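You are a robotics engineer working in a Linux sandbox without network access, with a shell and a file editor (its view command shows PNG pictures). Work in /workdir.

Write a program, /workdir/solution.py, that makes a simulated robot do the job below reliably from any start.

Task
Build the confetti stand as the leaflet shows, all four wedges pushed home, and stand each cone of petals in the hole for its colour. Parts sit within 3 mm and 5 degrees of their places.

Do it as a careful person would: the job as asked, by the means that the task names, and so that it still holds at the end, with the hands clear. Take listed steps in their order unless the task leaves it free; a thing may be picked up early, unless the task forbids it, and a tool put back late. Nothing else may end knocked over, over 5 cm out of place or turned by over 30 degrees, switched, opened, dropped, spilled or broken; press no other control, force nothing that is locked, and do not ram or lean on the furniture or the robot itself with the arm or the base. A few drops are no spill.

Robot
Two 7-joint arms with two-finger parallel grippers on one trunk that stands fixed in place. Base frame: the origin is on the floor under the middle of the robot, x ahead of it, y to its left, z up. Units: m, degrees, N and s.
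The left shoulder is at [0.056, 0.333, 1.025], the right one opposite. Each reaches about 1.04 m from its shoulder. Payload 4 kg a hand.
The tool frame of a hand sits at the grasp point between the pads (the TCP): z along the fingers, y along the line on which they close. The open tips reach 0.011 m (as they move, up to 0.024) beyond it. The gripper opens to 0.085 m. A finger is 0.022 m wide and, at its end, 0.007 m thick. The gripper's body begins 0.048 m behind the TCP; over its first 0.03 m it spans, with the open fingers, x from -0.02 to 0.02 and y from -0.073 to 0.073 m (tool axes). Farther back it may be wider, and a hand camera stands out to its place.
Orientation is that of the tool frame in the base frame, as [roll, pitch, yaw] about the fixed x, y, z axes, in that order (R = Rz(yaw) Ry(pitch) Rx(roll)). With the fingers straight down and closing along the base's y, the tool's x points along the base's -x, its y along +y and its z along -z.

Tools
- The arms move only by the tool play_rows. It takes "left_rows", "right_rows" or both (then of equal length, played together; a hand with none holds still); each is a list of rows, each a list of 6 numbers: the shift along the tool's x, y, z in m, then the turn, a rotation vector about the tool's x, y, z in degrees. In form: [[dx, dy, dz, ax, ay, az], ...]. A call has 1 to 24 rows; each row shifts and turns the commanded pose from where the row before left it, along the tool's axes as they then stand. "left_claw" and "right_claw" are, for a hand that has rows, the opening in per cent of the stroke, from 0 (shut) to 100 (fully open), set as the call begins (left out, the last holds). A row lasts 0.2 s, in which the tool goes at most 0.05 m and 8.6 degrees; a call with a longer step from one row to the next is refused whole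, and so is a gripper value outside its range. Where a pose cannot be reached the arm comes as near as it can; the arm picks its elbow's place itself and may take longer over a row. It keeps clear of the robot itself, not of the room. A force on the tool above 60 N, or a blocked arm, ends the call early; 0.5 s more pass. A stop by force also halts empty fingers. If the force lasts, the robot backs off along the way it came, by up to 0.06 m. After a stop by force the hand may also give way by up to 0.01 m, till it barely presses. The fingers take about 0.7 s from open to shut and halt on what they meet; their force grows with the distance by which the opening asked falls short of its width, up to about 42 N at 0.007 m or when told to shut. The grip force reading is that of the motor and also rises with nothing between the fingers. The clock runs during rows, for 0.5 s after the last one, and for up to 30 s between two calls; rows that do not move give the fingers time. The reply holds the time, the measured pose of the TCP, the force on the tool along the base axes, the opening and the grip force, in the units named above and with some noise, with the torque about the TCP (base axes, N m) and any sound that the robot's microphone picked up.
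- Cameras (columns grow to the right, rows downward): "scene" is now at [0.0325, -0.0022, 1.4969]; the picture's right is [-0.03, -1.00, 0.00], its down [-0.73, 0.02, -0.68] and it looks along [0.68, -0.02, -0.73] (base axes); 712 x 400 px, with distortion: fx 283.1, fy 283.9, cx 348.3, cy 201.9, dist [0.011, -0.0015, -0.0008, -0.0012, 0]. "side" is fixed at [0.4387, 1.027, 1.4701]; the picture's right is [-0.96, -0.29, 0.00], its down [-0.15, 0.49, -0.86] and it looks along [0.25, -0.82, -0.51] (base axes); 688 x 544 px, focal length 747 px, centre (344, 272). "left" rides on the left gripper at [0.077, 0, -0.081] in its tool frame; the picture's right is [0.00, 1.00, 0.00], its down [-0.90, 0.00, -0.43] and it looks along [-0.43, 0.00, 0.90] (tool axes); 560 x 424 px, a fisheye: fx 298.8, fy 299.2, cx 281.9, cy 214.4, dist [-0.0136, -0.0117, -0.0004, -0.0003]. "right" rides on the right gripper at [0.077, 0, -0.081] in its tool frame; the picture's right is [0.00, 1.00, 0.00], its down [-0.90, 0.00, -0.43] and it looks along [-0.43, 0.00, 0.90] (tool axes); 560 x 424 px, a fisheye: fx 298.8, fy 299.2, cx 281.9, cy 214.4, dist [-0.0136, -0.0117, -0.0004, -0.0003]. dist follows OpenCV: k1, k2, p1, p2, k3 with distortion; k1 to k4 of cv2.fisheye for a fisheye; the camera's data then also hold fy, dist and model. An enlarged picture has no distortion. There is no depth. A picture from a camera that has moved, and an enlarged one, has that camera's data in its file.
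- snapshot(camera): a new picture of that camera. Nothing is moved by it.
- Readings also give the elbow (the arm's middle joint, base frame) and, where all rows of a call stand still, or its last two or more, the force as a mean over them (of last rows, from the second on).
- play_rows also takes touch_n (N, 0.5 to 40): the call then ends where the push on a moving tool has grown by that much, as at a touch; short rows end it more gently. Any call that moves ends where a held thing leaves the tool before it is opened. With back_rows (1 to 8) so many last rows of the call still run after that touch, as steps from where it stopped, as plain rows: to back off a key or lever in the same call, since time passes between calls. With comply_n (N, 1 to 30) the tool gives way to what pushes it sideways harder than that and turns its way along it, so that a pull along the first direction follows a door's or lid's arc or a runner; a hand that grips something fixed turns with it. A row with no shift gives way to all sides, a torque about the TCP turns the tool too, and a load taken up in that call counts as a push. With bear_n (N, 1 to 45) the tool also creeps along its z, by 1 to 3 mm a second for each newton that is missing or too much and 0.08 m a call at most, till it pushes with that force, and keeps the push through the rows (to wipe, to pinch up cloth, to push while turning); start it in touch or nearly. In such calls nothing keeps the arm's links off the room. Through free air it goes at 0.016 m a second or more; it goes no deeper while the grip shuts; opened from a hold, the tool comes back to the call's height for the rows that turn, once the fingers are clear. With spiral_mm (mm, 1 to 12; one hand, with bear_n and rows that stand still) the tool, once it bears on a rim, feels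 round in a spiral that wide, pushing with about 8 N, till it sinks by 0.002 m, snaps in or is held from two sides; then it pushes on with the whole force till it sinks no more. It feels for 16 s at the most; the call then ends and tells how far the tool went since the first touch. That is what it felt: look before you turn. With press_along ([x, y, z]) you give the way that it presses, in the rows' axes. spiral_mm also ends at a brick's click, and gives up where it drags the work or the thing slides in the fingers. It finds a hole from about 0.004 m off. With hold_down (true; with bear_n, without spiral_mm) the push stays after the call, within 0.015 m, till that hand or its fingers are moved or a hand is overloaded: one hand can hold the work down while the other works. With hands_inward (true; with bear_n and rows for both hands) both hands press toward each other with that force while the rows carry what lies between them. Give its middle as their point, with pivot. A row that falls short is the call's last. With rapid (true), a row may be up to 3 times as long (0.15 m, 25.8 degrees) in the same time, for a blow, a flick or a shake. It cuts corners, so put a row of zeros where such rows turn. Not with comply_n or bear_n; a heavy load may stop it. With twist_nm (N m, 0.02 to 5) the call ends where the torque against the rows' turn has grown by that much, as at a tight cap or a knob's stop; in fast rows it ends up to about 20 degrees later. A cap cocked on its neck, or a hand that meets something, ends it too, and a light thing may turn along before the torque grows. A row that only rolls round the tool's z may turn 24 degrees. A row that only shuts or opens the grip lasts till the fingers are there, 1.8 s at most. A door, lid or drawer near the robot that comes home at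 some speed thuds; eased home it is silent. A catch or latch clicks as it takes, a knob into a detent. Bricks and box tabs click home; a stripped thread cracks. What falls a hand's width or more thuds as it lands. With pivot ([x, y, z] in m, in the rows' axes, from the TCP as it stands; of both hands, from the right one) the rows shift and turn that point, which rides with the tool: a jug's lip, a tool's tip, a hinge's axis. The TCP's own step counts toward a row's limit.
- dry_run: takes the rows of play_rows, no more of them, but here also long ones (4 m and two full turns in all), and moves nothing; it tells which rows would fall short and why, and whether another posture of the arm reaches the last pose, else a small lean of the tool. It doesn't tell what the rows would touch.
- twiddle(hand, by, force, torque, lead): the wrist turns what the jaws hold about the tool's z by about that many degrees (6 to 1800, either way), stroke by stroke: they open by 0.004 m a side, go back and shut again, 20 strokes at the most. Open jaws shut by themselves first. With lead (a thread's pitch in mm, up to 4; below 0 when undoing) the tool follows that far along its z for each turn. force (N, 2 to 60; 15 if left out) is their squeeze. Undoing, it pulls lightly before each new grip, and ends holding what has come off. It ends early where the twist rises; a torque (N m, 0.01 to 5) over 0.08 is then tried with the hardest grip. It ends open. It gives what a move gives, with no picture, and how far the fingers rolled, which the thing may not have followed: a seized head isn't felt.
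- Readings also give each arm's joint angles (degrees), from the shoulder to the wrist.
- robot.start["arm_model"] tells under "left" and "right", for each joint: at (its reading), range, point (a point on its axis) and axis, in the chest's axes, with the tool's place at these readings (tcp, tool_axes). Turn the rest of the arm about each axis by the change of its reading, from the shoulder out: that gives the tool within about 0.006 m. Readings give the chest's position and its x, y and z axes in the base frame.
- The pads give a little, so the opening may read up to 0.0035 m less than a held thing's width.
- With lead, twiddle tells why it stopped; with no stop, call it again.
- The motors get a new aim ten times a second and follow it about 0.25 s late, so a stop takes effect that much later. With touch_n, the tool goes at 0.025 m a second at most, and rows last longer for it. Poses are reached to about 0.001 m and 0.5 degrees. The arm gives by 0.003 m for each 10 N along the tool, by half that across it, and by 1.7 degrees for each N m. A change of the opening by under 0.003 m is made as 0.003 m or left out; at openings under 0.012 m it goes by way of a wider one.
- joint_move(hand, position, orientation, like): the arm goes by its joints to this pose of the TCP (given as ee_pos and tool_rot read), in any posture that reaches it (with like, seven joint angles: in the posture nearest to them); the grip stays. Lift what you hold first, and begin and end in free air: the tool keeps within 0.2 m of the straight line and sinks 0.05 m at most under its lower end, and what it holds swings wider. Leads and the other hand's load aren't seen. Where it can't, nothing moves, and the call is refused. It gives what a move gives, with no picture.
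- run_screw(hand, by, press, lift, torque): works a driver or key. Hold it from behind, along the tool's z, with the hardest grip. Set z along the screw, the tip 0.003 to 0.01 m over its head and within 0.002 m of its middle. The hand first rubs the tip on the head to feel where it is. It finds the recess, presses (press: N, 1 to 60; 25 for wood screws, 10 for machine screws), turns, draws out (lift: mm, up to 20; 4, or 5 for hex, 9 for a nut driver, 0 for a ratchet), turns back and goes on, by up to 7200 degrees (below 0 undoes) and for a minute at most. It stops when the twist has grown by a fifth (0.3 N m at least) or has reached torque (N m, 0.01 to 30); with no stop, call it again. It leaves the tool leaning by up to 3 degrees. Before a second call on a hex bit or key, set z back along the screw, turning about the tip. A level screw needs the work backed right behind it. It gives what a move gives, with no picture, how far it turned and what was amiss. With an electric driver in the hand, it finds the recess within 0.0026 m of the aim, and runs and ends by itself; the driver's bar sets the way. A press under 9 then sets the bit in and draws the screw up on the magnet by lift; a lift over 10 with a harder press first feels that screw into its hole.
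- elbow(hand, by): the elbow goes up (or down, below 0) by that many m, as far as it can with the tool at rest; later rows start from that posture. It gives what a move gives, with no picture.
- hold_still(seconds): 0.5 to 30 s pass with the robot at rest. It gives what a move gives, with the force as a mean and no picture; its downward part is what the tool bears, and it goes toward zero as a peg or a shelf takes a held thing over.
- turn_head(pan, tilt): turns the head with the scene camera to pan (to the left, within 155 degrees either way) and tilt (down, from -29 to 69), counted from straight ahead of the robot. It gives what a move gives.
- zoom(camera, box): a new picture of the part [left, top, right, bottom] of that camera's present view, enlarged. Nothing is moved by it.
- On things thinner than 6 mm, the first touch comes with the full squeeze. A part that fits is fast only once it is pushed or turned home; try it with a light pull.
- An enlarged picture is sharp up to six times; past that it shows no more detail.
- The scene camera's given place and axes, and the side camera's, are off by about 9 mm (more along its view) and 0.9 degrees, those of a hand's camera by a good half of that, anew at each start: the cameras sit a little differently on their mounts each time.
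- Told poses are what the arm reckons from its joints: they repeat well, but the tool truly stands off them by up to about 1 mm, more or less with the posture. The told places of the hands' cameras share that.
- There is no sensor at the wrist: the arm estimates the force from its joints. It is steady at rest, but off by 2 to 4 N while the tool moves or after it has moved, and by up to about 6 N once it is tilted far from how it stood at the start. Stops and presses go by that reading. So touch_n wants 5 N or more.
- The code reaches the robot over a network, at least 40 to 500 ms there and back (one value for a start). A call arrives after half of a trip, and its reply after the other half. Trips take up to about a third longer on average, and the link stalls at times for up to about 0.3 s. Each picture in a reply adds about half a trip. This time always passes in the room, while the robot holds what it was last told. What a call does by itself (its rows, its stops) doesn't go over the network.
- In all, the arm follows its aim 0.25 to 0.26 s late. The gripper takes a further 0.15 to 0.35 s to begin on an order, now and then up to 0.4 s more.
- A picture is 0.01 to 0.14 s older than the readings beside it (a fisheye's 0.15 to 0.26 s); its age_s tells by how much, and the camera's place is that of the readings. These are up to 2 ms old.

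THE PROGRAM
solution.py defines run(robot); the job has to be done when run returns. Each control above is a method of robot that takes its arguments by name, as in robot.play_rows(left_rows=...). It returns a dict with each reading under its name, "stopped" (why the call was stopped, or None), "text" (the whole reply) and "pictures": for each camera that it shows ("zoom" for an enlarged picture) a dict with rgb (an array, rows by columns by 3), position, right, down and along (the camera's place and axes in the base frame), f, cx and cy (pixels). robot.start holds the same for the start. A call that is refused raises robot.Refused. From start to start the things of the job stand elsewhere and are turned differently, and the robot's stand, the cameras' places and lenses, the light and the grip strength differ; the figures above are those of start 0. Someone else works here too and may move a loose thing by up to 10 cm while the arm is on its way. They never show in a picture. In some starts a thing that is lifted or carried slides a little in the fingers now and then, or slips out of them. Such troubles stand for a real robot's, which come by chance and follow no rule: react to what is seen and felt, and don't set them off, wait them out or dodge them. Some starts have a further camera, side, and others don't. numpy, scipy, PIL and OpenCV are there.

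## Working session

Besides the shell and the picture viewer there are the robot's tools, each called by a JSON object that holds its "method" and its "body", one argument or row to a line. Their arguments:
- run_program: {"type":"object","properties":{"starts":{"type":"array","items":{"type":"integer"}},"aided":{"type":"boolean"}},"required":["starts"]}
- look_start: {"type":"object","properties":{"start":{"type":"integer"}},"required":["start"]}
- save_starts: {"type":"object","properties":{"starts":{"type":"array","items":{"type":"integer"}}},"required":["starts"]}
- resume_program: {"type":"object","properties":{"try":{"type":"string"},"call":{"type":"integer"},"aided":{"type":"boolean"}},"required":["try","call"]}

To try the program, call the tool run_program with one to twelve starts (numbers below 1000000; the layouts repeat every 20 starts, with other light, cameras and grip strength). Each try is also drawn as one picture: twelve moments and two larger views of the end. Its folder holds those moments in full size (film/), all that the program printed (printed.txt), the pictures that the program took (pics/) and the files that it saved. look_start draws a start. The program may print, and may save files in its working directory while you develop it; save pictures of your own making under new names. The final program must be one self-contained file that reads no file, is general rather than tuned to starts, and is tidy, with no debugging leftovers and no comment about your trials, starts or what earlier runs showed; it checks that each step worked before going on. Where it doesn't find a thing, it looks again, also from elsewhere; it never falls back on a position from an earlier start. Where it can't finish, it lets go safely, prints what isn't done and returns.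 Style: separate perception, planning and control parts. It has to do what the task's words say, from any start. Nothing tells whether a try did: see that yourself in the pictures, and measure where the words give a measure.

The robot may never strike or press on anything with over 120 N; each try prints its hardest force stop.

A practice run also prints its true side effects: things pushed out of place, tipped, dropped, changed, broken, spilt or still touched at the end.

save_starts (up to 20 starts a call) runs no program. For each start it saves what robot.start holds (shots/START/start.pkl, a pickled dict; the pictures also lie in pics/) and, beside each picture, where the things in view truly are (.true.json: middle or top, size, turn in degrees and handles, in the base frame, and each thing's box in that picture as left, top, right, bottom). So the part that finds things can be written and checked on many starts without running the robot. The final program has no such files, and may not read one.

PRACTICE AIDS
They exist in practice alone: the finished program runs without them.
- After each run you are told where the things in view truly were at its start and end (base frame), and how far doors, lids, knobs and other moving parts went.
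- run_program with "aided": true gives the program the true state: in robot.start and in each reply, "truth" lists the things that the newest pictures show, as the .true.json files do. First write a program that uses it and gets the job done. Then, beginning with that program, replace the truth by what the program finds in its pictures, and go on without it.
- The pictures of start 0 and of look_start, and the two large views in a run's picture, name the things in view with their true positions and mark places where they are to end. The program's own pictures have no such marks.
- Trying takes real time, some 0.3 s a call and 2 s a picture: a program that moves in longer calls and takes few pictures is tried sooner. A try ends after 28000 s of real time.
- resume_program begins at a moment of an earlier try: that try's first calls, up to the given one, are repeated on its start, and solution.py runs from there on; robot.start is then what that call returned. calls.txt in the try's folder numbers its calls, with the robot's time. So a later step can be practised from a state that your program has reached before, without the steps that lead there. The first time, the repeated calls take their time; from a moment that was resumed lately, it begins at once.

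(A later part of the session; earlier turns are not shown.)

```bash
cd /workdir/dev; cat p2_perception.py p2b_finding.py
```

```text
# ======================================================================================
# Perception: pictures, and fitting models to their edges
# ======================================================================================

def camera_pose(picture):
    axes = np.array([picture[key] for key in ("right", "down", "along")]).T
    return pose(Rotation.from_matrix(axes).as_matrix(), picture["position"])


def sight_lengths(eye, rays, spheres):
    """How far each ray from the eye goes before one of the spheres blocks it."""
    middles = spheres[:, :3] - eye
    slack = np.sum(middles ** 2, 1) - (spheres[:, 3] + MM) ** 2
    along = rays @ middles[slack > 0].T
    return np.where(along > np.sqrt(slack[slack > 0]), along, np.inf).min(1, initial=np.inf)


def painted(colours, paint):
    """Whether each colour has the hue of that paint."""
    hue, slack = HUES[paint]
    logs = np.log(colours + 8)
    return np.linalg.norm(logs[..., ::2] - logs[..., 1:2] - hue, axis=-1) < slack


class View:
    """An enlarged picture, the place of its camera, and how far it sees past the robot."""
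    CELL, BORDER, DIRECTIONS = 6, 5, 8

    def __init__(self, camera, picture, offset, mount, robot_spheres):
        self.camera, self.rgb = camera, picture["rgb"]
        self.told = camera_pose(picture)
        self.T = offset @ self.told @ mount
        self.f, self.centre = picture["f"], np.array([picture["cx"], picture["cy"]]) - 0.5
        self.size = np.array(self.rgb.shape[1::-1])
        cells = np.stack(np.meshgrid(*(np.arange(self.CELL / 2, n + self.CELL, self.CELL) for n in self.size)), -1)
        lengths = sight_lengths(self.T[:3, 3], self.rays(cells.reshape(-1, 2)), robot_spheres)
        self.sight = cv2.erode(lengths.reshape(cells.shape[:2]).astype(np.float32), np.ones((3, 3)))
        self.explained = np.zeros(self.rgb.shape[:2], np.uint8)
        self.cache = {}

    def rays(self, pixels):
        return unit(np.c_[(pixels - self.centre) / self.f, np.ones(len(pixels))]) @ self.T[:3, :3].T

    def project(self, points):
        local = apply(inverse(self.T), points)
        return local[..., :2] / np.maximum(local[..., 2:], MM) * self.f + self.centre

    def range(self, points):
        return np.linalg.norm(points - self.T[:3, 3], axis=-1)

    def shows(self, points):
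        """Whether each point is in the picture and not behind the robot."""
        pixels = self.project(points)
        inside = np.all((pixels > self.BORDER) & (pixels < self.size - 1 - self.BORDER), 1)
        cells = (np.clip(pixels, 0, self.size - 1) // self.CELL).astype(int)
        return inside & (self.range(points) < self.sight[cells[:, 1], cells[:, 0]])

    def sample(self, pixels, blur=1):
        """The colours at an array of rows of pixels."""
        if blur not in self.cache:
            self.cache[blur] = cv2.GaussianBlur(self.rgb.astype(np.float32), (0, 0), 0.7 * blur)
        return cv2.remap(self.cache[blur], pixels.astype(np.float32), None, cv2.INTER_LINEAR,
                         borderMode=cv2.BORDER_REPLICATE)

    def explain(self, things, paint=None):
        """Keeps the edges of these things out of later searches, and with a paint all that don't border on it."""
        if paint is not None:
            patches = painted(cv2.GaussianBlur(self.rgb.astype(np.float32), (0, 0), 0.8), paint).astype(np.uint8)
            self.explained |= 1 - cv2.dilate(cv2.erode(patches, np.ones((2, 2))), np.ones((9, 9)))
        for thing in things:
            radius = max(2, round(1.3 * MM * self.f / self.range(thing.middle)))
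            for pixel in visible_edges(self, thing, things, 4000)[1].round().astype(int).tolist():
                cv2.circle(self.explained, pixel, radius, 1, -1)
        self.cache = {}

    def nearness(self, tolerance):
        """By direction, row and column: the nearness to an edge that runs that way, less what chance gives."""
        if ("nearness", tolerance) not in self.cache:
            image = cv2.GaussianBlur(np.log(self.rgb.astype(np.float32) + 25), (0, 0), 1.0) * 1000
            dx, dy = cv2.Sobel(image, -1, 1, 0), cv2.Sobel(image, -1, 0, 1)
            strongest = np.argmax(dx ** 2 + dy ** 2, 2)[..., None]
            dx, dy = (np.take_along_axis(d, strongest, 2)[..., 0] for d in (dx, dy))
            floor = max(160.0, 2.5 * np.median(np.hypot(dx, dy)))
            edges = cv2.Canny(dx.astype(np.int16), dy.astype(np.int16), floor, 1.8 * floor, L2gradient=True) > 0
            edges &= self.explained == 0
            turns = np.arctan2(dx, -dy) / np.pi * self.DIRECTIONS
            maps = []
            for k in range(self.DIRECTIONS):
                alike = np.abs((turns - k + self.DIRECTIONS / 2) % self.DIRECTIONS - self.DIRECTIONS / 2) < 0.9
                distance = cv2.distanceTransform((~(edges & alike)).astype(np.uint8), cv2.DIST_L2, 3)
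                near = np.exp(-0.5 * np.minimum(distance / tolerance, 10) ** 2)
                maps.append(near - 0.8 * cv2.blur(near, (12 * tolerance,) * 2))
            self.cache["nearness", tolerance] = np.pad(maps, ((0, 0), (1, 1), (1, 1)))
        return self.cache["nearness", tolerance]

    def agreement(self, pixels, runs, tolerance):
        """For each row of pixels, the sum of their nearness to edges that run in the given directions."""
        ways = np.round(np.arctan2(runs[:, 1], runs[:, 0]) / np.pi * self.DIRECTIONS).astype(int) % self.DIRECTIONS
        pixels = np.clip(pixels + 1.5, 0, self.size + 1).astype(int)
        return self.nearness(tolerance)[ways, pixels[..., 1], pixels[..., 0]].sum(1)


def visible_edges(view, thing, scenery, limit):
    """Points on the thing's edges that the view should show (thing's frame), their pixels and their directions."""
    shape = thing.shape
    to_eye = unit(apply(inverse(thing.T), view.T[:3, 3]) - shape.points)
    a, b = np.sum(to_eye * shape.face_a, 1), np.sum(to_eye * shape.face_b, 1)
    sharp = np.sum(shape.face_a * shape.face_b, 1) < 0.9
    chosen = np.flatnonzero(np.where(sharp, np.maximum(a, b) > 0.05, a * b < 0))
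    chosen = chosen[view.shows(apply(thing.T, shape.points[chosen]))][:limit]
    lifted = apply(thing.T, shape.points[chosen] + unit(shape.face_a[chosen] + shape.face_b[chosen]) * 0.3 * MM)
    for other in scenery:
        if len(chosen):
            clear = ~other.shape.hides(other.T, lifted, view.T[:3, 3])
            chosen, lifted = chosen[clear], lifted[clear]
    points = shape.points[chosen]
    pixels = view.project(apply(thing.T, points))
    return points, pixels, unit(view.project(apply(thing.T, points + shape.tangents[chosen] * 0.1 * MM)) - pixels)


def likeness(views, thing, scenery):
    """The share of the thing's faces, just inside their edges, that the views show in its paint."""
    shape, found = thing.shape, [False]
    normals = np.vstack([shape.face_a[:500], shape.face_b[:500]])
    points = np.vstack([shape.points[:500] - 2.2 * MM * inward[:500] for inward in (shape.face_b, shape.face_a)])
    points, normals = apply(thing.T, points), normals @ thing.T[:3, :3].T
    for view in views:
        eye = view.T[:3, 3]
        seen = view.shows(points) & (np.sum(unit(eye - points) * normals, 1) > 0.35)
        for other in [thing, *scenery]:
            seen &= ~other.shape.hides(other.T, points + 2.5 * MM * normals, eye)
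        found += list(painted(view.sample(view.project(points)[None])[0], thing.paint)[seen])
    return np.mean(found)


class Match:
    """The edges that a view shows within some reach of a thing's model, each as a plane through the camera."""

    def __init__(self, view, thing, scenery, reach):
        self.view, self.thing = view, thing
        self.points, pixels, runs = visible_edges(view, thing, scenery, 400)
        self.count = len(self.points)
        if not self.count:
            return
        self.pixel = np.median(view.range(apply(thing.T, self.points))) / view.f
        self.noise = np.hypot(0.3 * self.pixel, 0.12 * MM)
        width = max(reach / self.pixel, 2.5)
        stride = int(2 ** max(0, np.ceil(np.log2(width / 12))))
        steps = np.arange(-round(width / stride) - 2, round(width / stride) + 3) * stride
        across = np.c_[-runs[:, 1], runs[:, 0]]
        lines = pixels[:, None] + steps[:, None] * across[:, None]
        profiles = np.mean([view.sample(lines + k * stride * runs[:, None], stride) for k in range(-2, 3)], 0)
        slopes = np.linalg.norm(profiles[:, 2:] - profiles[:, :-2], axis=2) \
            / (np.linalg.norm(profiles.mean(1), axis=1, keepdims=True) + 40)
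        inner = slopes[:, 1:-1]
        peaks = np.where((inner >= slopes[:, :-2]) & (inner >= slopes[:, 2:]), inner, 0)
        best = np.argmax(np.sqrt(peaks) * np.exp(-0.5 * (steps[2:-2] / (0.7 * width)) ** 2), 1)
        before, at, after = (slopes[np.arange(self.count), best + k] for k in range(3))
        fine = np.clip(0.5 * (before - after) / np.minimum(before - 2 * at + after, -1e-9), -1, 1)
        found = pixels + (steps[2:-2][best] + fine * stride)[:, None] * across
        self.planes = unit(np.c_[across, -np.sum(across * (found - view.centre), 1) / view.f])
        self.strength = np.clip((peaks[np.arange(self.count), best] - 0.015) / 0.045, 0, 1)

    def misses(self):
        return np.sum(apply(inverse(self.view.T) @ self.thing.T, self.points) * self.planes, 1)

    def hits(self):
        return np.sum(np.minimum(2 * self.strength, 1) * (np.abs(self.misses()) < 2.5 * self.noise))


class Freedom:
    """A way in which things or views may move together in a fit.

    The spread is what is expected along and about the axes of the frame (mm and degrees; 0 locks an axis).
    The frame is anything with a pose T; left out, each item moves in its own.
    """

    def __init__(self, items, spread, frame=None):
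        self.items, self.frame, self.moved = list(items), frame, np.eye(4)
        self.expect(spread)

    def expect(self, spread):
        self.spread = np.r_[np.array(spread[:3]) * MM, np.radians(spread[3:])]

    def used(self):
        """How far it has moved, counted in spreads."""
        return np.r_[self.moved[:3, 3], rotvec(self.moved[:3, :3])] / np.where(self.spread > 0, self.spread, np.inf)

    def slopes(self, match):
        """How the misses of a match change with each of the six axes."""
        slopes = np.zeros((match.count, 6))
        for item, sign in ((match.thing, 1), (match.view, -1)):
            if item in self.items:
                to_frame = inverse((self.frame or item).T)
                normals = match.planes @ (to_frame @ match.view.T)[:3, :3].T
                slopes += sign * np.c_[normals, np.cross(apply(to_frame @ match.thing.T, match.points), normals)]
        return slopes * self.spread

    def move(self, change):
        self.moved = self.moved @ change
        for item, frame in [(item, (self.frame or item).T) for item in self.items]:
            item.T = frame @ change @ inverse(frame) @ item.T


def adjust(views, things, freedoms, scenery, reaches=(4, 2.5, 1.5, 0.8), given=()):
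    """Moves the freedoms till the things' edges lie on those in the views, looking ever less far (mm) for them.

    Given matches are used in all rounds.
    Returns for each thing the share of its edge points that lie on an edge, and how many are in sight.
    """
    scenery = list(dict.fromkeys([*things, *scenery]))
    matches = []
    for reach in reaches:
        matches = given or [Match(view, thing, scenery, reach * MM) for view in views for thing in things]
        matches = [match for match in matches if match.count]
        for _ in range(3 if freedoms else 0):
            curvature = np.eye(6 * len(freedoms))
            pull = -np.concatenate([freedom.used() for freedom in freedoms])
            for match in matches:
                misses = match.misses()
                slopes = np.hstack([freedom.slopes(match) for freedom in freedoms])
                trust = 1 / (1 + (misses / max(0.5 * reach * MM, 2.5 * match.noise)) ** 2) ** 2
                weights = match.strength * trust * min(0.3, 40 / match.count) / max(match.noise, 0.2 * reach * MM) ** 2
                curvature += slopes.T @ (slopes * weights[:, None])
                pull -= slopes.T @ (weights * misses)
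            for freedom, step in zip(freedoms, np.linalg.solve(curvature, pull).reshape(-1, 6)):
                freedom.move(nudge(step * freedom.spread))
    counts = {thing: sum(match.count for match in matches if match.thing is thing) for thing in things}
    return {thing: (sum(match.hits() for match in matches if match.thing is thing) / max(count, 1), count)
            for thing, count in counts.items()}


def search(views, things, frame, span, turn, tolerance, scenery=()):
    """Tries the things all over the xy plane of a frame and turned about its z, as far as span (m) and turn (degrees).

    Returns the best moves with their scores, the best first.
    """
    line = np.linspace(-span, span, 2 * round(span / tolerance) + 1)
    offsets = np.array([(x, y, 0) for x in line for y in line]) @ frame[:3, :3].T
    radius = max(np.linalg.norm(thing.corners - frame[:3, 3], axis=1).max() for thing in things)
    found = []
    for angle in np.linspace(-turn, turn, 2 * round(np.radians(turn) * radius / (1.6 * tolerance)) + 1):
        move = frame @ pose(rot_z(angle)) @ inverse(frame)
        turned = [Thing(thing.name, thing.shape, move @ thing.T) for thing in things]
        total, count = np.zeros(len(offsets)), 0
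        for view in views:
            blur = max(1, round(0.7 * tolerance * view.f / view.range(frame[:3, 3])))
            for thing in turned:
                points, _, runs = visible_edges(view, thing, [*turned, *scenery], max(30, 240 // len(things)))
                total += view.agreement(view.project(apply(thing.T, points) + offsets[:, None]), runs, blur)
                count += len(points)
        best = np.argmax(total)
        found.append((total[best] / (count + 20), pose(None, offsets[best]) @ move))
    return sorted(found, key=lambda entry: -entry[0])


def matches_alone(view, things, scenery, span):
    """The matches of things that stand together, found as if only this view counted and might be off by span."""
    told, seen = view.T, [apply(thing.T, visible_edges(view, thing, scenery, 100)[0]) for thing in things]
    if span and sum(map(len, seen)) > 20:
        frame = Thing("frame", None, pose(view.T[:3, :3], np.vstack(seen).mean(0)))
        view.T = inverse(search([view], things, frame.T, span, 0, 0.001, scenery)[0][1]) @ view.T
        adjust([view], things, [Freedom([view], (2, 2, 2, 0.5, 0.5, 0.5), frame)], scenery, (2, 1.2))
    matches = [Match(view, thing, scenery, (1.0 if span else 2.0) * MM) for thing in things]
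    view.T = told
    return matches


# ======================================================================================
# Perception: finding the things
# ======================================================================================

ON_TABLE = (20, 20, 0, 0, 0, 8)                      # spreads for Freedom
ANYHOW = (20, 20, 20, 15, 15, 15)
ARM_ERROR = (0.6, 0.6, 0.6, 0.07, 0.07, 0.07)
TABLE_AREA = np.array(list(itertools.product((0.47, 1.0), (-0.6, 0.6), (TABLE, TABLE + 0.12))))
TABLE_SPOTS = [(x, y) for x in (0.64, 0.94) for y in (-0.45, -0.15, 0.15, 0.45)]


def move_all(things, move):
    for thing in things:
        thing.T = move @ thing.T


def overall(support):
    """The share of all edge points in sight that lie on an edge."""
    return sum(share * count for share, count in support.values()) / (sum(count for _, count in support.values()) + 20)


def sliding(things, spread):
    """The freedom of things that stand together to move about the middle of the first, in level axes."""
    frame = Thing("frame", None, shift(*things[0].middle))
    return Freedom([frame, *things], spread, frame)


def locate(views, things, spots, span, turn, tolerance, scenery=(), spread=ON_TABLE):
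    """Moves things that stand together to where the views show them, if the first is within span of one of the spots.

    Returns the share of their edges that the views bear out there.
    """
    frames, middle, found = [thing.T for thing in things], things[0].middle, []

    def put(move):
        for thing, T in zip(things, frames):
            thing.T = move @ T

    for spot in spots:
        to_spot = shift(*(np.asarray(spot)[:2] - middle[:2]))
        put(to_spot)
        centre = shift(*things[0].middle)
        found += [(score, move @ to_spot) for score, move in search(views, things, centre, span, turn, tolerance, scenery)]
    tried = []
    for _, move in sorted(found, key=lambda entry: -entry[0]):
        gaps = [apart(move @ frames[0], other @ frames[0]) for _, other in tried]
        if len(tried) < 4 and all(distance > 2.5 * tolerance or angle > 25 for distance, angle in gaps):
            put(move)
            centre, size = shift(*things[0].middle), things[0].shape.radius
            move_all(things, search(views, things, centre, 2.1 * tolerance, np.degrees(1.6 * tolerance / size),
                                    0.3 * tolerance, scenery)[0][1])
            support = adjust(views, things, [sliding(things, spread)], scenery,
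                             np.array([0.6, 0.4, 0.25, 0.15]) * tolerance / MM)
            tried.append((overall(support), things[0].T @ inverse(frames[0])))
    share, move = max(tried, key=lambda entry: entry[0])
    put(move)
    return share


def calibrate(views, groups, scenery):
    """Finds how each camera sits on its mount from views of the same groups of things, which it places as well.

    The first group serves as the landmark. Returns the mounts and the share of edges of the group that fits worst.
    """
    things, landmark = [thing for group in groups for thing in group], groups[0]
    for view in views:
        view.T = view.told
    stations = [Freedom([view], (15, 15, 15, 1.2, 1.2, 1.2)) for view in views]
    for view, station in zip(views, stations):
        for span, turn, tolerance in ((0.042, 3, 0.006), (0.008, 1.5, 0.002)):
            move = search([view], landmark, shift(*landmark[0].T[:3, 3]), span, turn, tolerance, scenery)[0][1]
            station.move(inverse(view.T) @ inverse(move) @ view.T)
        adjust([view], landmark, [station], scenery, (7, 5, 3.5, 2.5, 1.5))
    for group in groups[1:]:
        locate(views, group, [group[0].middle], 0.04, 3, 0.006, scenery=[t for t in scenery if t not in group])
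    adjust(views, things, [*stations, *(Freedom(group, (5, 5, 0, 0, 0, 1), group[0]) for group in groups[1:])],
           scenery, (5, 3.5, 2.5, 1.5))
    for view, station in zip(views, stations):
        station.expect(np.array(ARM_ERROR) / (20 if view.camera == "scene" else 1))
    mounts = {view.camera: np.eye(4) for view in views}
    for _ in range(2):
        cameras = {camera: Freedom([view for view in views if view.camera == camera], (10, 10, 10, 1, 1, 1))
                   for camera in mounts}
        places = [Freedom(group, (30, 30, 0, 0, 0, 3), group[0]) for group in groups]
        play = [Freedom([thing], (0.4, 0.4, 0.1, 0, 0, 0.15)) for group in groups for thing in group[1:]]
        support = adjust(views, things, [*cameras.values(), *stations, *places, *play], scenery, (2.5, 1.5, 0.8))
        mounts = {camera: mounts[camera] @ freedom.moved for camera, freedom in cameras.items()}
        for view in views:
            view.T = view.told @ mounts[view.camera]
        stations = [Freedom([view], ARM_ERROR) for view in views if view.camera != "scene"]
    return mounts, min(overall({thing: support[thing] for thing in group}) for group in groups)


def locate_fallen(views, thing, starts, spot, span, turn, tolerance, scenery, spread):
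    """Like locate for one thing that may lie in any of the ways that the starting poses give.

    The best finds are gone over again more finely, also upside down, since the boards then look nearly the same.
    """
    flip = shift(*thing.shape.middle) @ pose(rot_y(180)) @ shift(*-thing.shape.middle)
    tried = []

    def judge(reaches):
        support = adjust(views, [thing], [sliding([thing], spread)], scenery, reaches)
        skin = apply(thing.T, thing.shape.skin())
        inside = max(np.mean(distances(skin, other) < MM) for other in scenery if other.name in RESTS)
        possible = inside < 0.4 and skin[:, 2].min() > TABLE - 0.003 and likeness(views, thing, scenery) > 0.55
        tried.append((overall(support) * possible, thing.T))
        tried.sort(key=lambda entry: -entry[0])

    for thing.T in starts:
        locate(views, [thing], [spot], span, turn, tolerance, scenery, spread)
        judge((1.5 * tolerance / MM, 2.5, 1.5, 0.8))
    for thing.T in [T @ half for _, T in tried[:3] for half in (np.eye(4), flip)] if tolerance > 0.002 else ():
        move_all([thing], search(views, [thing], shift(*thing.middle), 0.036, 1.5, 0.0015, scenery)[0][1])
        judge((2.5, 1.5, 0.8))
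    share, thing.T = tried[0]
    return share


def wedge_spots(view, scenery):
    """Where the view shows red-brown patches of a wedge's size, the likeliest first, each on the top that bears it."""
    colours = np.log(cv2.GaussianBlur(view.rgb.astype(np.float32), (0, 0), 0.8) + 12)
    redness = colours @ np.float32((1, -1.5, 0.5))
    table, known = np.zeros((2, *redness.shape), np.uint8)
    cv2.fillConvexPoly(table, cv2.convexHull(view.project(TABLE_AREA).round().astype(np.int32)), 1)
    for thing in scenery:
        if thing.name in ("wedge", "cone", "leaflet"):
            cv2.fillConvexPoly(known, cv2.convexHull(view.project(thing.corners).round().astype(np.int32)), 1)
    patches = (redness > np.median(redness[table > 0]) + 0.17) & (table > known)
    _, _, sizes, middles = cv2.connectedComponentsWithStats(cv2.morphologyEx(patches.astype(np.uint8), cv2.MORPH_OPEN,
                                                                             np.ones((2, 2))))
    found, eye = [], view.T[:3, 3]
    for area, ray in zip(sizes[1:, cv2.CC_STAT_AREA], view.rays(middles[1:])):
        heights = np.arange(TABLE + 0.15, TABLE, -MM)
        points = eye + ray * ((heights + 0.007 - eye[2]) / min(ray[2], -0.1))[:, None]
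        below = np.min([distances(points - (0, 0, 0.0075), thing) for thing in scenery], 0) < 0
        spot = points[np.argmax(below) if below.any() else -1]
        oddness = abs(np.log(area * (view.range(spot) / view.f / MM) ** 2 / 400))
        if oddness < 1.6 and view.shows(spot[None])[0]:
            found.append((oddness, spot))
    return [spot for _, spot in sorted(found, key=lambda entry: entry[0])]


def face_sign(views, sign, scenery):
    """Turns the sign's model so that its front is the lettered face. Returns whether a view showed a face well."""
    for view in views:
        facing = unit(apply(inverse(sign.T), view.T[:3, 3]) - SIGN.middle)[0]
        line = apply(sign.T, [np.array([3 * np.sign(facing), y, z]) * MM for z in (24, 30) for y in range(-96, 96, 2)])
        seen = view.shows(line) & ~np.any([thing.shape.hides(thing.T, line, view.T[:3, 3]) for thing in scenery], 0)
        seen = seen[1:] & seen[:-1]
        if abs(facing) > 0.2 and seen.sum() > 80:
            jumps = np.abs(np.diff(np.log(view.sample(view.project(line)[None])[0].sum(1) + 30)))[seen]
            if (np.mean(jumps > 0.15) > 0.1) != (facing < 0):
                sign.T = sign.T @ HALF_TURN
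            return True
    return False


def mean_colour(view, T, radius, scenery):
    """The colour of a disc in the xy plane of T, or None where the view doesn't show it."""
    disc = apply(T, [(*point, 0) for share in (0.3, 0.65, 1) for point in circle(0, 0, radius * share, 16)])
    if not view.shows(disc).all() or any(thing.shape.hides(thing.T, disc, view.T[:3, 3]).any() for thing in scenery):
        return None
    return view.sample(view.project(disc)[None])[0].mean(0)


def sort_colours(colours):
    """Names each colour red, pink or white by how pale it is among the others; None if they don't fall into three."""
    if any(colour is None for colour in colours):
        return None
    paleness = np.array([colour[1] / colour[0] for colour in colours])
    ordered = np.sort(paleness)
    gaps = np.diff(ordered)
    widest = np.argsort(-gaps)
    if gaps[widest[1]] < 1.5 * gaps[widest[2]]:
        return None
    return [("red", "pink", "white")[np.sum(value > ordered[widest[:2]])] for value in paleness]


def read_leaflet(view, leaflet, scenery):
    """The colour that the leaflet's view from above gives for each hole, by (tier, y)."""
    holes = [(tier, y) for tier in TIERS for y in HOLES]
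    spots = [np.r_[PLAN_MIDDLE + PLAN_SCALE * np.array([-y, TIERS[tier][0]]), 1] * MM for tier, y in holes]
    names = sort_colours([mean_colour(view, leaflet.T @ pose(SHEET_AXES.T) @ shift(*spot), 0.005, scenery)
                          for spot in spots])
    return names and dict(zip(holes, names))


def read_cones(view, cones):
    """Notes the colour of each cone, if the view tells them apart."""
    for cone, name in zip(cones, sort_colours([mean_colour(view, cone.T, 0.012, []) for cone in cones]) or ()):
        cone.paint = name
```

```bash
cd /workdir/dev; cat build.sh; cat x_drop.py x_d1.py; cat dev_tail.py; cat off.py; cat t20.py t19.py; cat lg
```

```text
#!/bin/bash
# build.sh final | build.sh [RESUME] [STOP] [experiment file]
cd /workdir/dev
if [ "$1" = final ]; then cat $(ls p[0-9]*_*.py | LC_ALL=C sort) > ../solution.py; exit; fi
{ cat $(ls p[0-9]*_*.py | LC_ALL=C sort); echo; echo "RESUME, STOP, VERBOSE, DUMP, EXPERIMENT = '$1', '$2', 1, ${DUMP:-0}, None"; cat dev_tail.py; [ -n "$3" ] && cat $3; } > ../solution.py
python3 -m pyflakes ../solution.py 2>/dev/null | head; python3 -c "import ast;ast.parse(open('../solution.py').read())"
import random, zlib
_rnd = None
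def _inject(job, plan):
    """plan: {title prefix: number of drops}"""
    global _rnd
    r = job.machine.robot; real = r._r
    _rnd = random.Random(zlib.crc32(repr(np.round(real.start['left_ee_pos'], 3)).encode()) + SEED)
    state = dict(calls=0, part=None)
    class R:
        start, Refused = real.start, real.Refused
        def __getattr__(s, n): return getattr(real, n)
        def play_rows(s, **k):
            arm = job.machine.left if 'left_rows' in k else job.machine.right
            key = next((p for p in plan if plan[p] > 0 and getattr(r, 'title', '').startswith(p)), None)
            rows = k[arm.name + '_rows']
            if arm.held is None: 
                if job.hands.holder() is None: state['calls'] = 0
                return real.play_rows(**k)
            state['calls'] += 1
            cone = arm.held.name == 'cone'
            if key is None or state['calls'] != (1 if cone else 2) or len(rows) < 3: return real.play_rows(**k)
            plan[key] -= 1
            n = min(len(rows) - 2, _rnd.randint(4, 11) if cone else _rnd.choice(ROWS))
            print(f'  INJECT {arm.held.name} after row {n}')
            if n: real.play_rows(**{arm.name + '_rows': rows[:n]}); r.n += 1
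            real.play_rows(**{arm.name + '_rows': rows[n:n + 2], arm.name + '_claw': min(100., arm.gap / STROKE * 100 + 22)}); r.n += 1
            real.play_rows(**{arm.name + '_rows': [[0, 0, -.012, 0, 0, 0]] * 2}); r.n += 1
            out = real.play_rows(**{arm.name + '_rows': [[0] * 6], arm.name + '_claw': 47. if cone else 0.})
            out['stopped'] = f'stopped in row 1 ({arm.name} hand): the held thing left the tool'
            return out
    r._r = R()
def EXPERIMENT(job):
    _inject(job, dict(PLAN)); job.run()
SEED, ROWS = 0, (0, 1, 2, 3, 4, 5)
PLAN = {'the left side': 1, 'the right side': 1, 'the front rail': 1, 'the upper shelf': 1, 'the lower shelf': 1, 'the upper right w': 1, 'the lower left w': 1, 'the sign': 1, 'cone 2 from the right on the upper': 1}


# ================= development harness (not part of the final program) =================
import pickle, time, traceback, io, os
np.set_printoptions(suppress=True, precision=2, linewidth=200)
_T0 = time.time()
_log = open('log.txt', 'w'); _say = print
def print(*a, **k):
    k.pop('file', None); k['flush'] = True; _say(*a, file=_log, **k)
    if not str(a[0]).startswith((' ', '==')) or str(a[0]).startswith('== end'): _say(*[str(x)[-600:] for x in a])
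def _six(T): return np.r_[T[:3, 3] * 1000, np.degrees(rotvec(T[:3, :3]))].round(1)
class _Proxy:
    def __init__(s, robot, n=0):
        s.last = robot.start
        s._r, s.n, s.start, s.Refused, s.truth, s.t = robot, n, robot.start, robot.Refused, None, 0
    def __getattr__(s, name):
        f = getattr(s._r, name)
        def call(**k):
            s.n += 1
            try: r = f(**k)
            except s.Refused as e:
                s.n -= 1; print('  REFUSED', name, str(e)[:300]); raise
            if name == 'play_rows':
                with open('moves.pkl', 'ab') as o: pickle.dump((k, {a: b for a, b in s.last.items() if a.startswith(('left', 'right'))}, {a: b for a, b in r.items() if a.startswith(('left', 'right', 'stopped'))}), o)
            if 'left_ee_pos' in r: s.last = r
            if r.get('truth'): s.truth = r['truth']
            s.t = r.get('time', s.t)
            if name in ('play_rows', 'joint_move', 'hold_still') and VERBOSE:
                h = k.get('hand') or ('left' if 'left_rows' in k else 'right')
                extra = [l for l in r['text'].split('\n') if l and not l.startswith(('left_', 'right_', 'chest', 'head', 'time', 'left joints', 'right joints'))]
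                opts = {a: (round(b, 1) if isinstance(b, float) else b) for a, b in k.items() if not a.endswith('rows') and name == 'play_rows'}
                print(f"  #{s.n} t={r['time']:.0f} {name[:5]} {h[0]} n={len(k.get(h + '_rows', []))} {opts or ''} p={(np.array(r[h + '_ee_pos']) * 1000).round(1)} F={np.array(r[h + '_ft_force'])} M={np.array(r[h + '_wrist_torque'])} gap={r[h + '_finger_gap'] * 1000:.1f}/{r[h + '_gripper_force']} q={np.round(r[h + '_joint angles']).astype(int)}", (r['stopped'] or '')[:90], ' | '.join(e for e in extra if not e.startswith('stopped in'))[:200])
            return r
        return call
def _draw(v, things, scenery):
    im = v.rgb[:, :, ::-1].copy()
    im = np.clip(255 * (im / max(60., np.percentile(im, 98))) ** 0.7, 0, 255).astype(np.uint8)
    for t in things:
        for u in visible_edges(v, t, [*things, *scenery], 500)[1]:
            cv2.circle(im, tuple(np.round(u * 16).astype(int).tolist()), 7, (0, 255, 0), -1, cv2.LINE_AA, 4)
    return cv2.resize(im, (im.shape[1] * 400 // im.shape[0], 400), interpolation=cv2.INTER_AREA)
_measure = Bench.measure
def _measure_logged(self, views, things, *a, **k):
    n = self.machine.robot.n
    if DUMP: _dump((self, views, things, a, k), f'm{n:04d}.pkl')
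    before = [t.T for t in things]
    s = _measure(self, views, things, *a, **k)
    print(f'  MEASURE #{n}', [v.camera[0] for v in views], *[f'{t.name}:{s[t][0]:.2f}/{s[t][1]}{_six(inverse(b) @ t.T) if apart(b, t.T)[0] > 4e-4 or apart(b, t.T)[1] > .3 else ""}' for t, b in zip(things, before) if s[t][1] and (t.name != 'cone' or len(things) < 4 or s[t][0] < .5 or apart(b, t.T)[0] > 1e-3)],
          *[f'off{x.name[0]}{((x.T - x.told)[:3, 3] * 1000).round(1)}' for x in self.machine.arms])
    if views: cv2.imwrite(f'm{n:04d}.jpg', np.hstack([_draw(v, things, self.things) for v in views]), [cv2.IMWRITE_JPEG_QUALITY, 88])
    return s
Bench.measure = _measure_logged
_zoom = Machine.zoom
def _zoom_logged(self, *a, **k):
    v = _zoom(self, *a, **k)
    if DUMP and v is not None and self.robot.n < 60: pickle.dump(v.__dict__, open(f'v{self.robot.n:04d}.pkl', 'wb'))
    return v
Machine.zoom = _zoom_logged
_calibrate = calibrate
def calibrate(*a):
    m, s = _calibrate(*a); print('  calibrated', round(s, 2), {k: _six(v) for k, v in m.items()}, [_six(g[0].T) for g in a[1]]); return m, s
_misplacement = misplacement
def misplacement(thing, seat):
    m = _misplacement(thing, seat); print('  misplacement', thing.name, m * 1000, _six(inverse(seat) @ thing.T)); return m
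def _shapes(): return {k: v for k, v in globals().items() if isinstance(v, Shape)}
def _grips(): return {f'grip:{n}:{i}': g for n, h in HANDLING.items() for i, g in enumerate([u[1] for u in h.uses] + h.spares)}
class _P(pickle.Pickler):
    def persistent_id(s, o):
        if isinstance(o, _Proxy): return 'robot'
        if isinstance(o, Shape): return next((k for k, v in _shapes().items() if v is o), None)
        if isinstance(o, Grip): return next((k for k, v in _grips().items() if v is o), None)
        if isinstance(o, type) and o.__name__ == 'Refused': return 'refused'
        if isinstance(o, type) and globals().get(o.__name__) is o and o.__name__ in _OWN: return 'class:' + o.__name__
_OWN = [k for k, v in list(globals().items()) if isinstance(v, type) and v.__module__ == Thing.__module__]
def _dump(o, f):
    with open(f, 'wb') as h: _P(h).dump(o)
def _load(f, robot=None):
    class U(pickle.Unpickler):
        def persistent_load(s, k):
            if k == 'refused': return getattr(robot, 'Refused', KeyError)
            return robot if k == 'robot' else _grips()[k] if k.startswith('grip:') else globals()[k.replace('class:', '')]
    return U(open(f, 'rb')).load()
def _state(job):
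    return ' '.join(f'{t.name}{"?" * t.lost}{_six(t.T).tolist()}' for t in job.bench.things)
def _truth(job):
    r = job.machine.robot
    if r.truth: pickle.dump((r.truth, [(t.name, t.T) for t in job.bench.things]), open(f'tr{r.n:04d}.pkl', 'wb'))
_step = Job.step
def _step_logged(self, title):
    r = self.machine.robot
    print(f'== {title} at call {r.n} t={r.t:.0f} real={time.time() - _T0:.0f}', flush=True)
    _dump(self, f'ck{r.n:04d}.pkl'); _truth(self)
    if STOP and title.startswith(STOP): raise KeyboardInterrupt
    r.title = title
    return _step(self, title)
Job.step = _step_logged
def _traced(cls, name, say=lambda r: r):
    f = getattr(cls, name)
    def g(self, *a, **k):
        t = time.time(); r = f(self, *a, **k)
        print(f'  {name.upper()}', *[getattr(x[0] if isinstance(x, list) and x else x, 'name', '') for x in a], say(r), f'({time.time() - t:.0f}s)'); return r
    setattr(cls, name, g)
for _n in ('refind', 'seek', 'seek_wedge'): _traced(Bench, _n)
for _n in ('pick', 'pick_to_pass'): _traced(Planner, _n, lambda r: r and (r[0].name, _six(r[1].T), _six(r[3])))
_recover = Job.recover
def _recover_logged(self):
    r = self.machine.robot
    _dump(self, f'rc{r.n:04d}.pkl')
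    before = {t: t.T for t in self.bench.things}
    _recover(self)
    print('  RECOVERED', *[f'{t.name}{"?" * t.lost}{_six(t.T)} moved {apart(b, t.T)[0] * 1000:.0f}' for t, b in before.items() if t.lost or apart(b, t.T)[0] > 0.002]); _truth(self)
Job.recover = _recover_logged
_fallen = locate_fallen
def locate_fallen(views, thing, starts, *a):
    global _NF
    _NF += 1
    if DUMP: _dump((views, thing, starts, a), f'f{_NF:04d}.pkl')
    t = time.time(); s = _fallen(views, thing, starts, *a)
    print('  FALLEN', _NF, thing.name, round(s, 2), _six(thing.T), [v.camera for v in views], f'({time.time() - t:.0f}s)')
    if views: cv2.imwrite(f'f{_NF:04d}.jpg', np.hstack([_draw(v, [thing], []) for v in views]), [cv2.IMWRITE_JPEG_QUALITY, 88])
    return s
_NF = 0
def run(robot):
    if RESUME:
        p = _Proxy(robot, int(RESUME[-8:-4])); job = _load('/workdir/runs/' + RESUME, p)
        for a in job.machine.arms: a.read(robot.start)
    else:
        p = _Proxy(robot); job = Job(p)
    p.job = job
    try: (EXPERIMENT or Job.run)(job)
    except KeyboardInterrupt: pass
    except Exception as e: print(' ' + traceback.format_exc()); print('FAILED', repr(e))
    print('  STATE', _state(job)); _dump(job, f'end{p.n:04d}.pkl'); _truth(job)
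    print(f'== end t={p.t:.0f} calls={p.n} real={time.time() - _T0:.0f} left: {len(job.missing())}')
"""offline: load the program's parts and saved views"""
import pickle,glob,json,sys,time,os,copy
for _f in sorted(glob.glob('/workdir/dev/p[0-9]*_*.py')): exec(compile(open(_f).read(),_f,'exec'))
from mont import montage
np.set_printoptions(suppress=True,precision=3,linewidth=170)
def mkview(d):
    v=View.__new__(View); v.__dict__.update(d); v.cache={}; return v
def survey(f):
    o=pickle.load(open(f,'rb'))
    return {k:(mkview(v) if k not in('scene','truth') else v) for k,v in o.items()}
def draw(v,things,scale=1,scenery=(),limit=1500):
    im=cv2.resize(v.rgb[:,:,::-1],None,fx=scale,fy=scale,interpolation=cv2.INTER_CUBIC)
    for t in things:
        for u in visible_edges(v,t,[*things,*scenery],limit)[1]:
            cv2.circle(im,tuple(np.round(((u+0.5)*scale-0.5)*16).astype(int).tolist()),8,(0,255,0),-1,cv2.LINE_AA,4)
    return im
_mk=mkview
def mkview(d):
    v=_mk(d)
    if not hasattr(v,'told'): v.told=v.T.copy()
    v.explained=np.zeros(v.rgb.shape[:2],np.uint8)
    return v
def group(name):
    shape,h,yaw,parts=KIT[name]; T=flat(0,0,TABLE+h,yaw)
    return [Thing(name,shape,T)]+[Thing(n,s,T@p) for n,s,p in parts]
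def six(T): return np.r_[T[:3,3]*1000,np.degrees(rotvec(T[:3,:3]))].round(2)
def calibrated(s,run='009'):
    o=survey(f'/workdir/runs/{run}_start{s}/survey.pkl'); m,Ts=pickle.load(open(f'/tmp/c{s}.pkl','rb')); G={}
    for k,v in o.items():
        if isinstance(v,View): v.T=v.told@m[v.camera]
    for n in KIT:
        G[n]=group(n)
        if n in Ts: move_all(G[n],Ts[n]@inverse(G[n][0].T))
    return o,G
def ortho(v,T,lo,hi,res,axes='xy',val=0):
    a,b=['xyz'.index(k) for k in axes]; c=3-a-b
    U,W=np.meshgrid(np.arange(lo[0],hi[0],res if hi[0]>lo[0] else -res),np.arange(hi[1],lo[1],-res))
    P=np.zeros(U.shape+(3,)); P[...,a]=U;P[...,b]=W;P[...,c]=val
    uv=v.project(apply(T,P*MM)).astype(np.float32)
    return cv2.remap(v.rgb,uv,None,cv2.INTER_CUBIC)[:,:,::-1].copy()
def grid(im,lo,hi,res,step,lab=2):
    o=im.copy()
    for u in np.arange(np.ceil(lo[0]/step)*step,hi[0],step): x=int(round((u-lo[0])/res)); cv2.line(o,(x,0),(x,im.shape[0]),(255,255,0),1)
    for w in np.arange(np.ceil(lo[1]/step)*step,hi[1],step): y=int(round((hi[1]-w)/res)); cv2.line(o,(0,y),(im.shape[1],y),(255,255,0),1)
    o=cv2.addWeighted(o,0.25,im,0.75,0)
    for u in np.arange(np.ceil(lo[0]/step/lab)*step*lab,hi[0],step*lab): cv2.putText(o,'%g'%u,(int((u-lo[0])/res)-8,12),0,0.4,(0,0,255),1)
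    for w in np.arange(np.ceil(lo[1]/step/lab)*step*lab,hi[1],step*lab): cv2.putText(o,'%g'%w,(2,int((hi[1]-w)/res)+4),0,0.4,(0,0,255),1)
    return o
Thing.origin=Thing.lost_at=None
def load(f):
    class U(pickle.Unpickler):
        def persistent_load(s,k):
            if k.startswith('grip:'):
                _,n,i=k.split(':'); h=HANDLING[n]; return ([u[1] for u in h.uses]+h.spares)[int(i)]
            return None if k=='robot' else KeyError if k=='refused' else globals()[k.replace('class:','')]
    return U(open(f if f.startswith('/') else '/workdir/runs/'+f,'rb')).load()
def put(arm,T,q=None):
    arm.told=arm.aim=T; arm.q=arm.chain.posture(T) if q is None else q; arm.set_offset(np.eye(4))
def deg(q): return np.degrees(q).round().astype(int)
View.explained=0
from off import *
def U(s): return pose(rot(np.radians(s[3:])),np.array(s[:3])*MM)
for run,name,s in (('020_start8','rail',[691.19,-399.2,743.6,-74.54,66.96,73.25]),('020_start0','sign',[708.28,-381.01,742.64,-65.31,71.17,65.82])):
    job=load(sorted(glob.glob(f'/workdir/runs/{run}/rc*.pkl'))[0]); m=job.machine; P=m.planner; b=job.bench
    for a in m.arms: a.way=a.held=None; put(a,HOME[a.name])
    part=b.named(name)[0]; part.T=U(s); part.lost_at=None; print(misplacement(part,part.laid)*1000); part.T=part.laid
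    h=HANDLING[name]; uses=[(getattr(m,n),g) for n,g in h.uses]
    t=time.time(); c=P.pick([part],uses,np.eye(4)) or P.pick_to_pass([part],uses,h.spares); print(run,c and (c[0].name,six(c[1].T),P.fit(c[0],c[1],part,part.T)),round(time.time()-t,1))
    t=time.time(); c=P.clearing(part,h.spares); print('  clearing',c and (c[0].name,six(c[1]),six(c[2])),round(time.time()-t,1))
from off import *
import off
Thing.paint=property(lambda s:s.__dict__.get('_p') or PAINT_OF.get(s.name),lambda s,v:s.__dict__.__setitem__('_p',v))
ims=[]
_a=off.likeness
def lk(views,thing,scenery):
    r=_a(views,thing,scenery); s=overall(adjust(views,[thing],[],scenery,(0.8,))); print('    ',round(s,2),round(r,2),six(thing.T)); return r
off.likeness=lk
for f in sys.argv[1:]:
    views,thing,starts,a=load(f); spot,span,turn,tol,scenery,spread=a
    for v in views: v.explain([],thing.paint)
    standing=starts[0]; tolerance=min(0.006,thing.shape.radius/18)
    t=time.time(); thing.T=standing
    s1=locate_fallen(views,thing,[standing],thing.middle,0.02,10,tolerance/2,scenery,ANYHOW)
    print(f,'standing',s1,round(time.time()-t))
    if s1<.6:
        thing.T=standing; spot=thing.middle+(0,.02,0)
        s=locate_fallen(views,thing,[flat(0,0,TABLE+rise,yaw_of(standing))@thing.shape.resting(up) for up in RESTS[thing.name] for rise in (0.002,0.016)],spot,0.14,180,tolerance,scenery,ANYHOW)
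        print('  ',round(s,2),six(thing.T),round(time.time()-t))
    ims.append(np.hstack([cv2.resize(x,(x.shape[1]*400//x.shape[0],400)) for v in views for x in (draw(v,[thing],1,scenery),)]))
w=max(i.shape[1] for i in ims); cv2.imwrite('/tmp/a.jpg',np.vstack([np.pad(i,((0,0),(0,w-i.shape[1]),(0,0))) for i in ims]))
#!/bin/bash
# lg RUN [from] [to] [width] : compact log
sed -E 's/ M=\[[^]]*\]//; s/play_ //; s/ off[lr]\[[^]]*\]//g; s/ +/ /g; s/\[ /[/g; s/ \]/]/g; s/(left|right)_claw/claw/; s/stopped in row ([0-9]+) \((left|right) hand\)/STOP\1/; s/the force on the tool changed.*/touch/' /workdir/runs/$1/log.txt | awk -v a=${2:-0} -v b=${3:-99999} '{ if (match($0,/#[0-9]+/)) n=substr($0,RSTART+1,RLENGTH-1)+0; else if (match($0,/at call [0-9]+/)) n=substr($0,RSTART+8,RLENGTH-8)+0; if (n>=a && n<=b) print }' | cut -c1-${4:-190}
```

View /tmp/a.jpg

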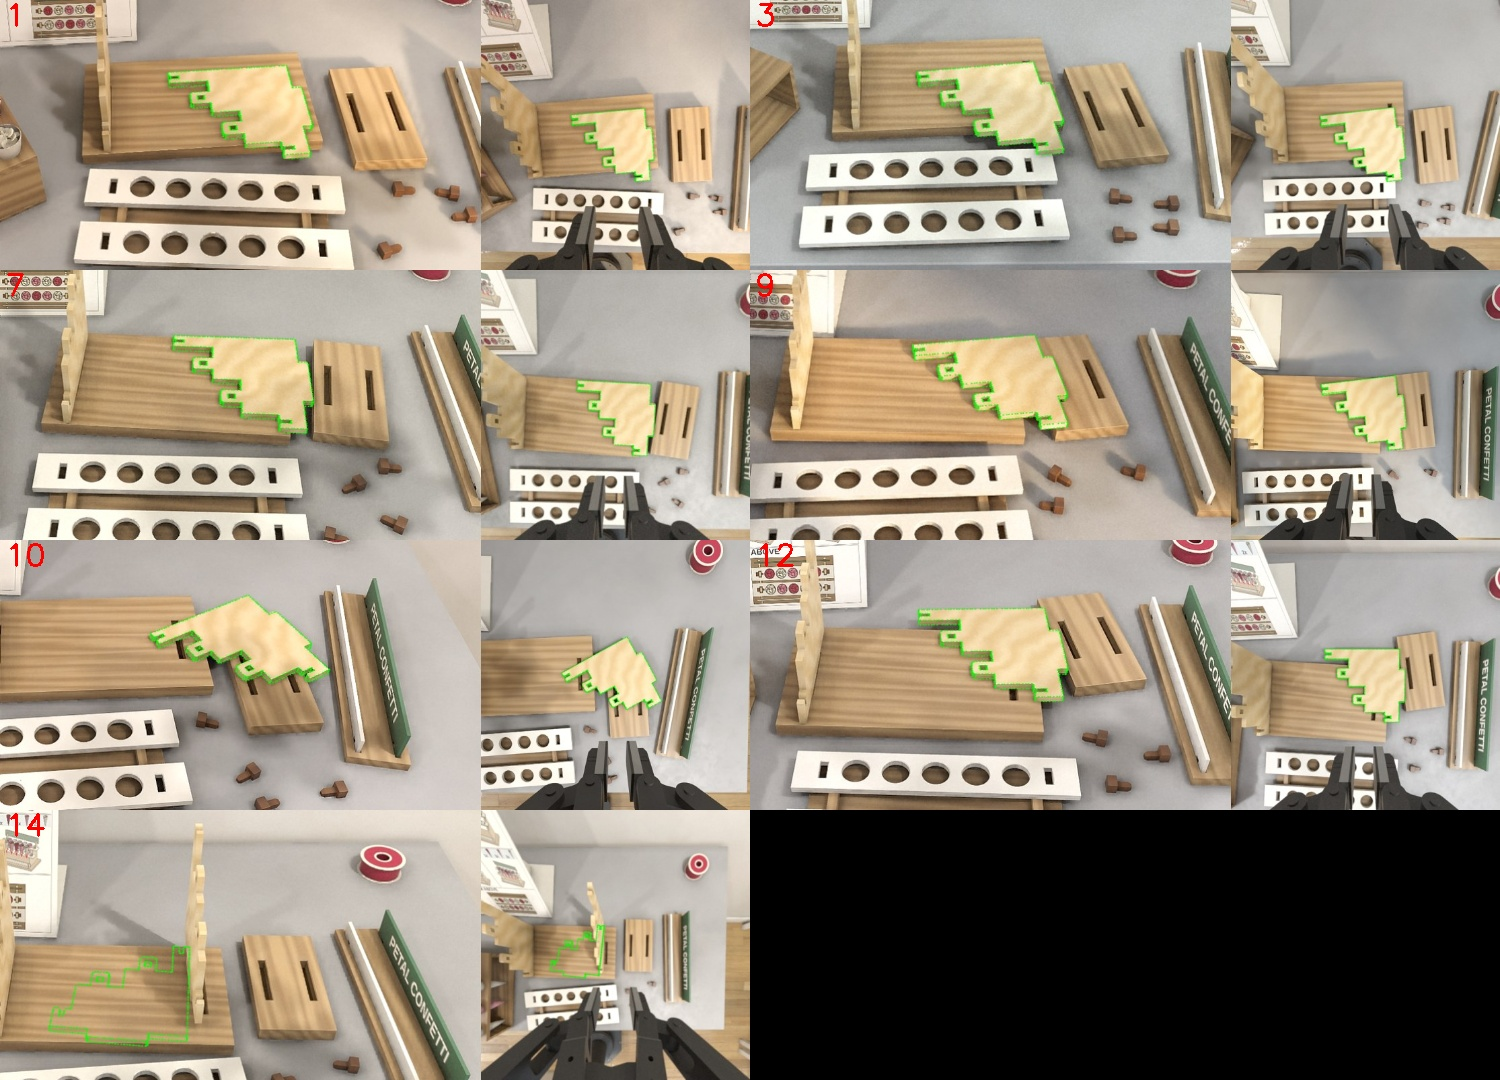

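```bash
cd /workdir/dev; cat ed.py; cp p*.py old/; for s in 1 3 7 9 10 12 14; do echo == $s; ls ../runs/023_start$s/{rc,end}*.pkl | tr '\n' ' ' | sed 's#../runs/023_start[0-9]*/##g'; echo; grep -E "INJECT|RECOVERED|^== the|^the " ../runs/023_start$s/log.txt | cut -c1-170 | head -9; done
```

```text
def sub(f,a,b,n=1):
    s=open(f).read(); assert s.count(a)==n,(f,a,s.count(a)); open(f,'w').write(s.replace(a,b))
def between(f,a,b,new):
    s=open(f).read(); assert s.count(a)==1,(f,a,s.count(a)); i=s.index(a); j=s.index(b,i+1); open(f,'w').write(s[:i]+new+s[j:])
== 1
end0213.pkl rc0051.pkl rc0095.pkl rc0117.pkl rc0136.pkl rc0155.pkl rc0174.pkl rc0193.pkl 
== the left side at call 40 t=85 real=241
  INJECT side after row 2
the left side: the side slipped out of the fingers
  RECOVERED side[ 771.3 -161.8  766.8  -89.9   -4.2    4.1] moved 86
== the right side at call 95 t=194 real=610
the right side: the hands can't get at the part
  RECOVERED
the right side: the hands can't get at the part
  RECOVERED
== 3
end0214.pkl rc0051.pkl rc0096.pkl rc0118.pkl rc0137.pkl rc0156.pkl rc0175.pkl rc0194.pkl 
== the left side at call 40 t=84 real=242
  INJECT side after row 5
the left side: the side slipped out of the fingers
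  RECOVERED side[ 728.4 -171.7  767.7  -89.9   -4.7    5.3] moved 71
== the right side at call 96 t=190 real=590
the right side: the hands can't get at the part
  RECOVERED
the right side: the hands can't get at the part
  RECOVERED
== 7
end0224.pkl rc0051.pkl rc0108.pkl rc0128.pkl rc0147.pkl rc0166.pkl rc0185.pkl rc0204.pkl 
== the left side at call 40 t=87 real=248
  INJECT side after row 1
the left side: the side slipped out of the fingers
  RECOVERED
== the right side at call 96 t=172 real=376
  INJECT side after row 3
the right side: the side slipped out of the fingers
  RECOVERED rack[ 778.7 -277.   740.     0.    -0.    -8.7] moved 3 side[ 777.7 -205.7  766.8  -90.     1.9   -1.9] moved 98
the right side: the hands can't get at the part
== 9
end0227.pkl rc0050.pkl rc0111.pkl rc0131.pkl rc0150.pkl rc0169.pkl rc0188.pkl rc0207.pkl 
== the left side at call 40 t=84 real=245
  INJECT side after row 0
the left side: the side slipped out of the fingers
  RECOVERED
== the right side at call 99 t=167 real=368
  INJECT side after row 1
the right side: the side slipped out of the fingers
  RECOVERED side[ 811.1 -221.2  765.3  -89.8   -5.1    5.1] moved 65
the right side: the hands can't get at the part
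== 10
end0224.pkl rc0051.pkl rc0108.pkl rc0128.pkl rc0147.pkl rc0166.pkl rc0185.pkl rc0204.pkl 
== the left side at call 40 t=83 real=237
  INJECT side after row 2
the left side: the side slipped out of the fingers
  RECOVERED
== the right side at call 96 t=157 real=341
  INJECT side after row 1
the right side: the side slipped out of the fingers
  RECOVERED side[ 803.6 -325.6  765.   -87.1  -22.5   22.3] moved 75
the right side: the hands can't get at the part
== 12
end0224.pkl rc0051.pkl rc0108.pkl rc0128.pkl rc0147.pkl rc0166.pkl rc0185.pkl rc0204.pkl 
== the left side at call 40 t=82 real=242
  INJECT side after row 2
the left side: the side slipped out of the fingers
  RECOVERED side[ 854.  -205.7  754.     0.     0.     6.4] moved 33
== the right side at call 96 t=159 real=363
  INJECT side after row 3
the right side: the side slipped out of the fingers
  RECOVERED side[ 827.2 -207.6  766.9  -90.     0.3   -0.3] moved 98
the right side: the hands can't get at the part
== 14
end0201.pkl rc0051.pkl rc0095.pkl rc0115.pkl rc0132.pkl rc0149.pkl rc0166.pkl rc0183.pkl 
== the left side at call 40 t=92 real=248
  INJECT side after row 4
the left side: the side slipped out of the fingers
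  RECOVERED side?[ 807.3 -239.4  760.2   -0.    -0.    -1.6] moved 0
== the right side at call 95 t=222 real=651
the right side: the part is not to be seen
  RECOVERED side?[ 807.3 -239.4  760.2   -0.    -0.    -1.6] moved 0
the right side: the part is not to be seen
  RECOVERED side?[ 807.3 -239.4  760.2   -0.    -0.    -1.6] moved 0
```

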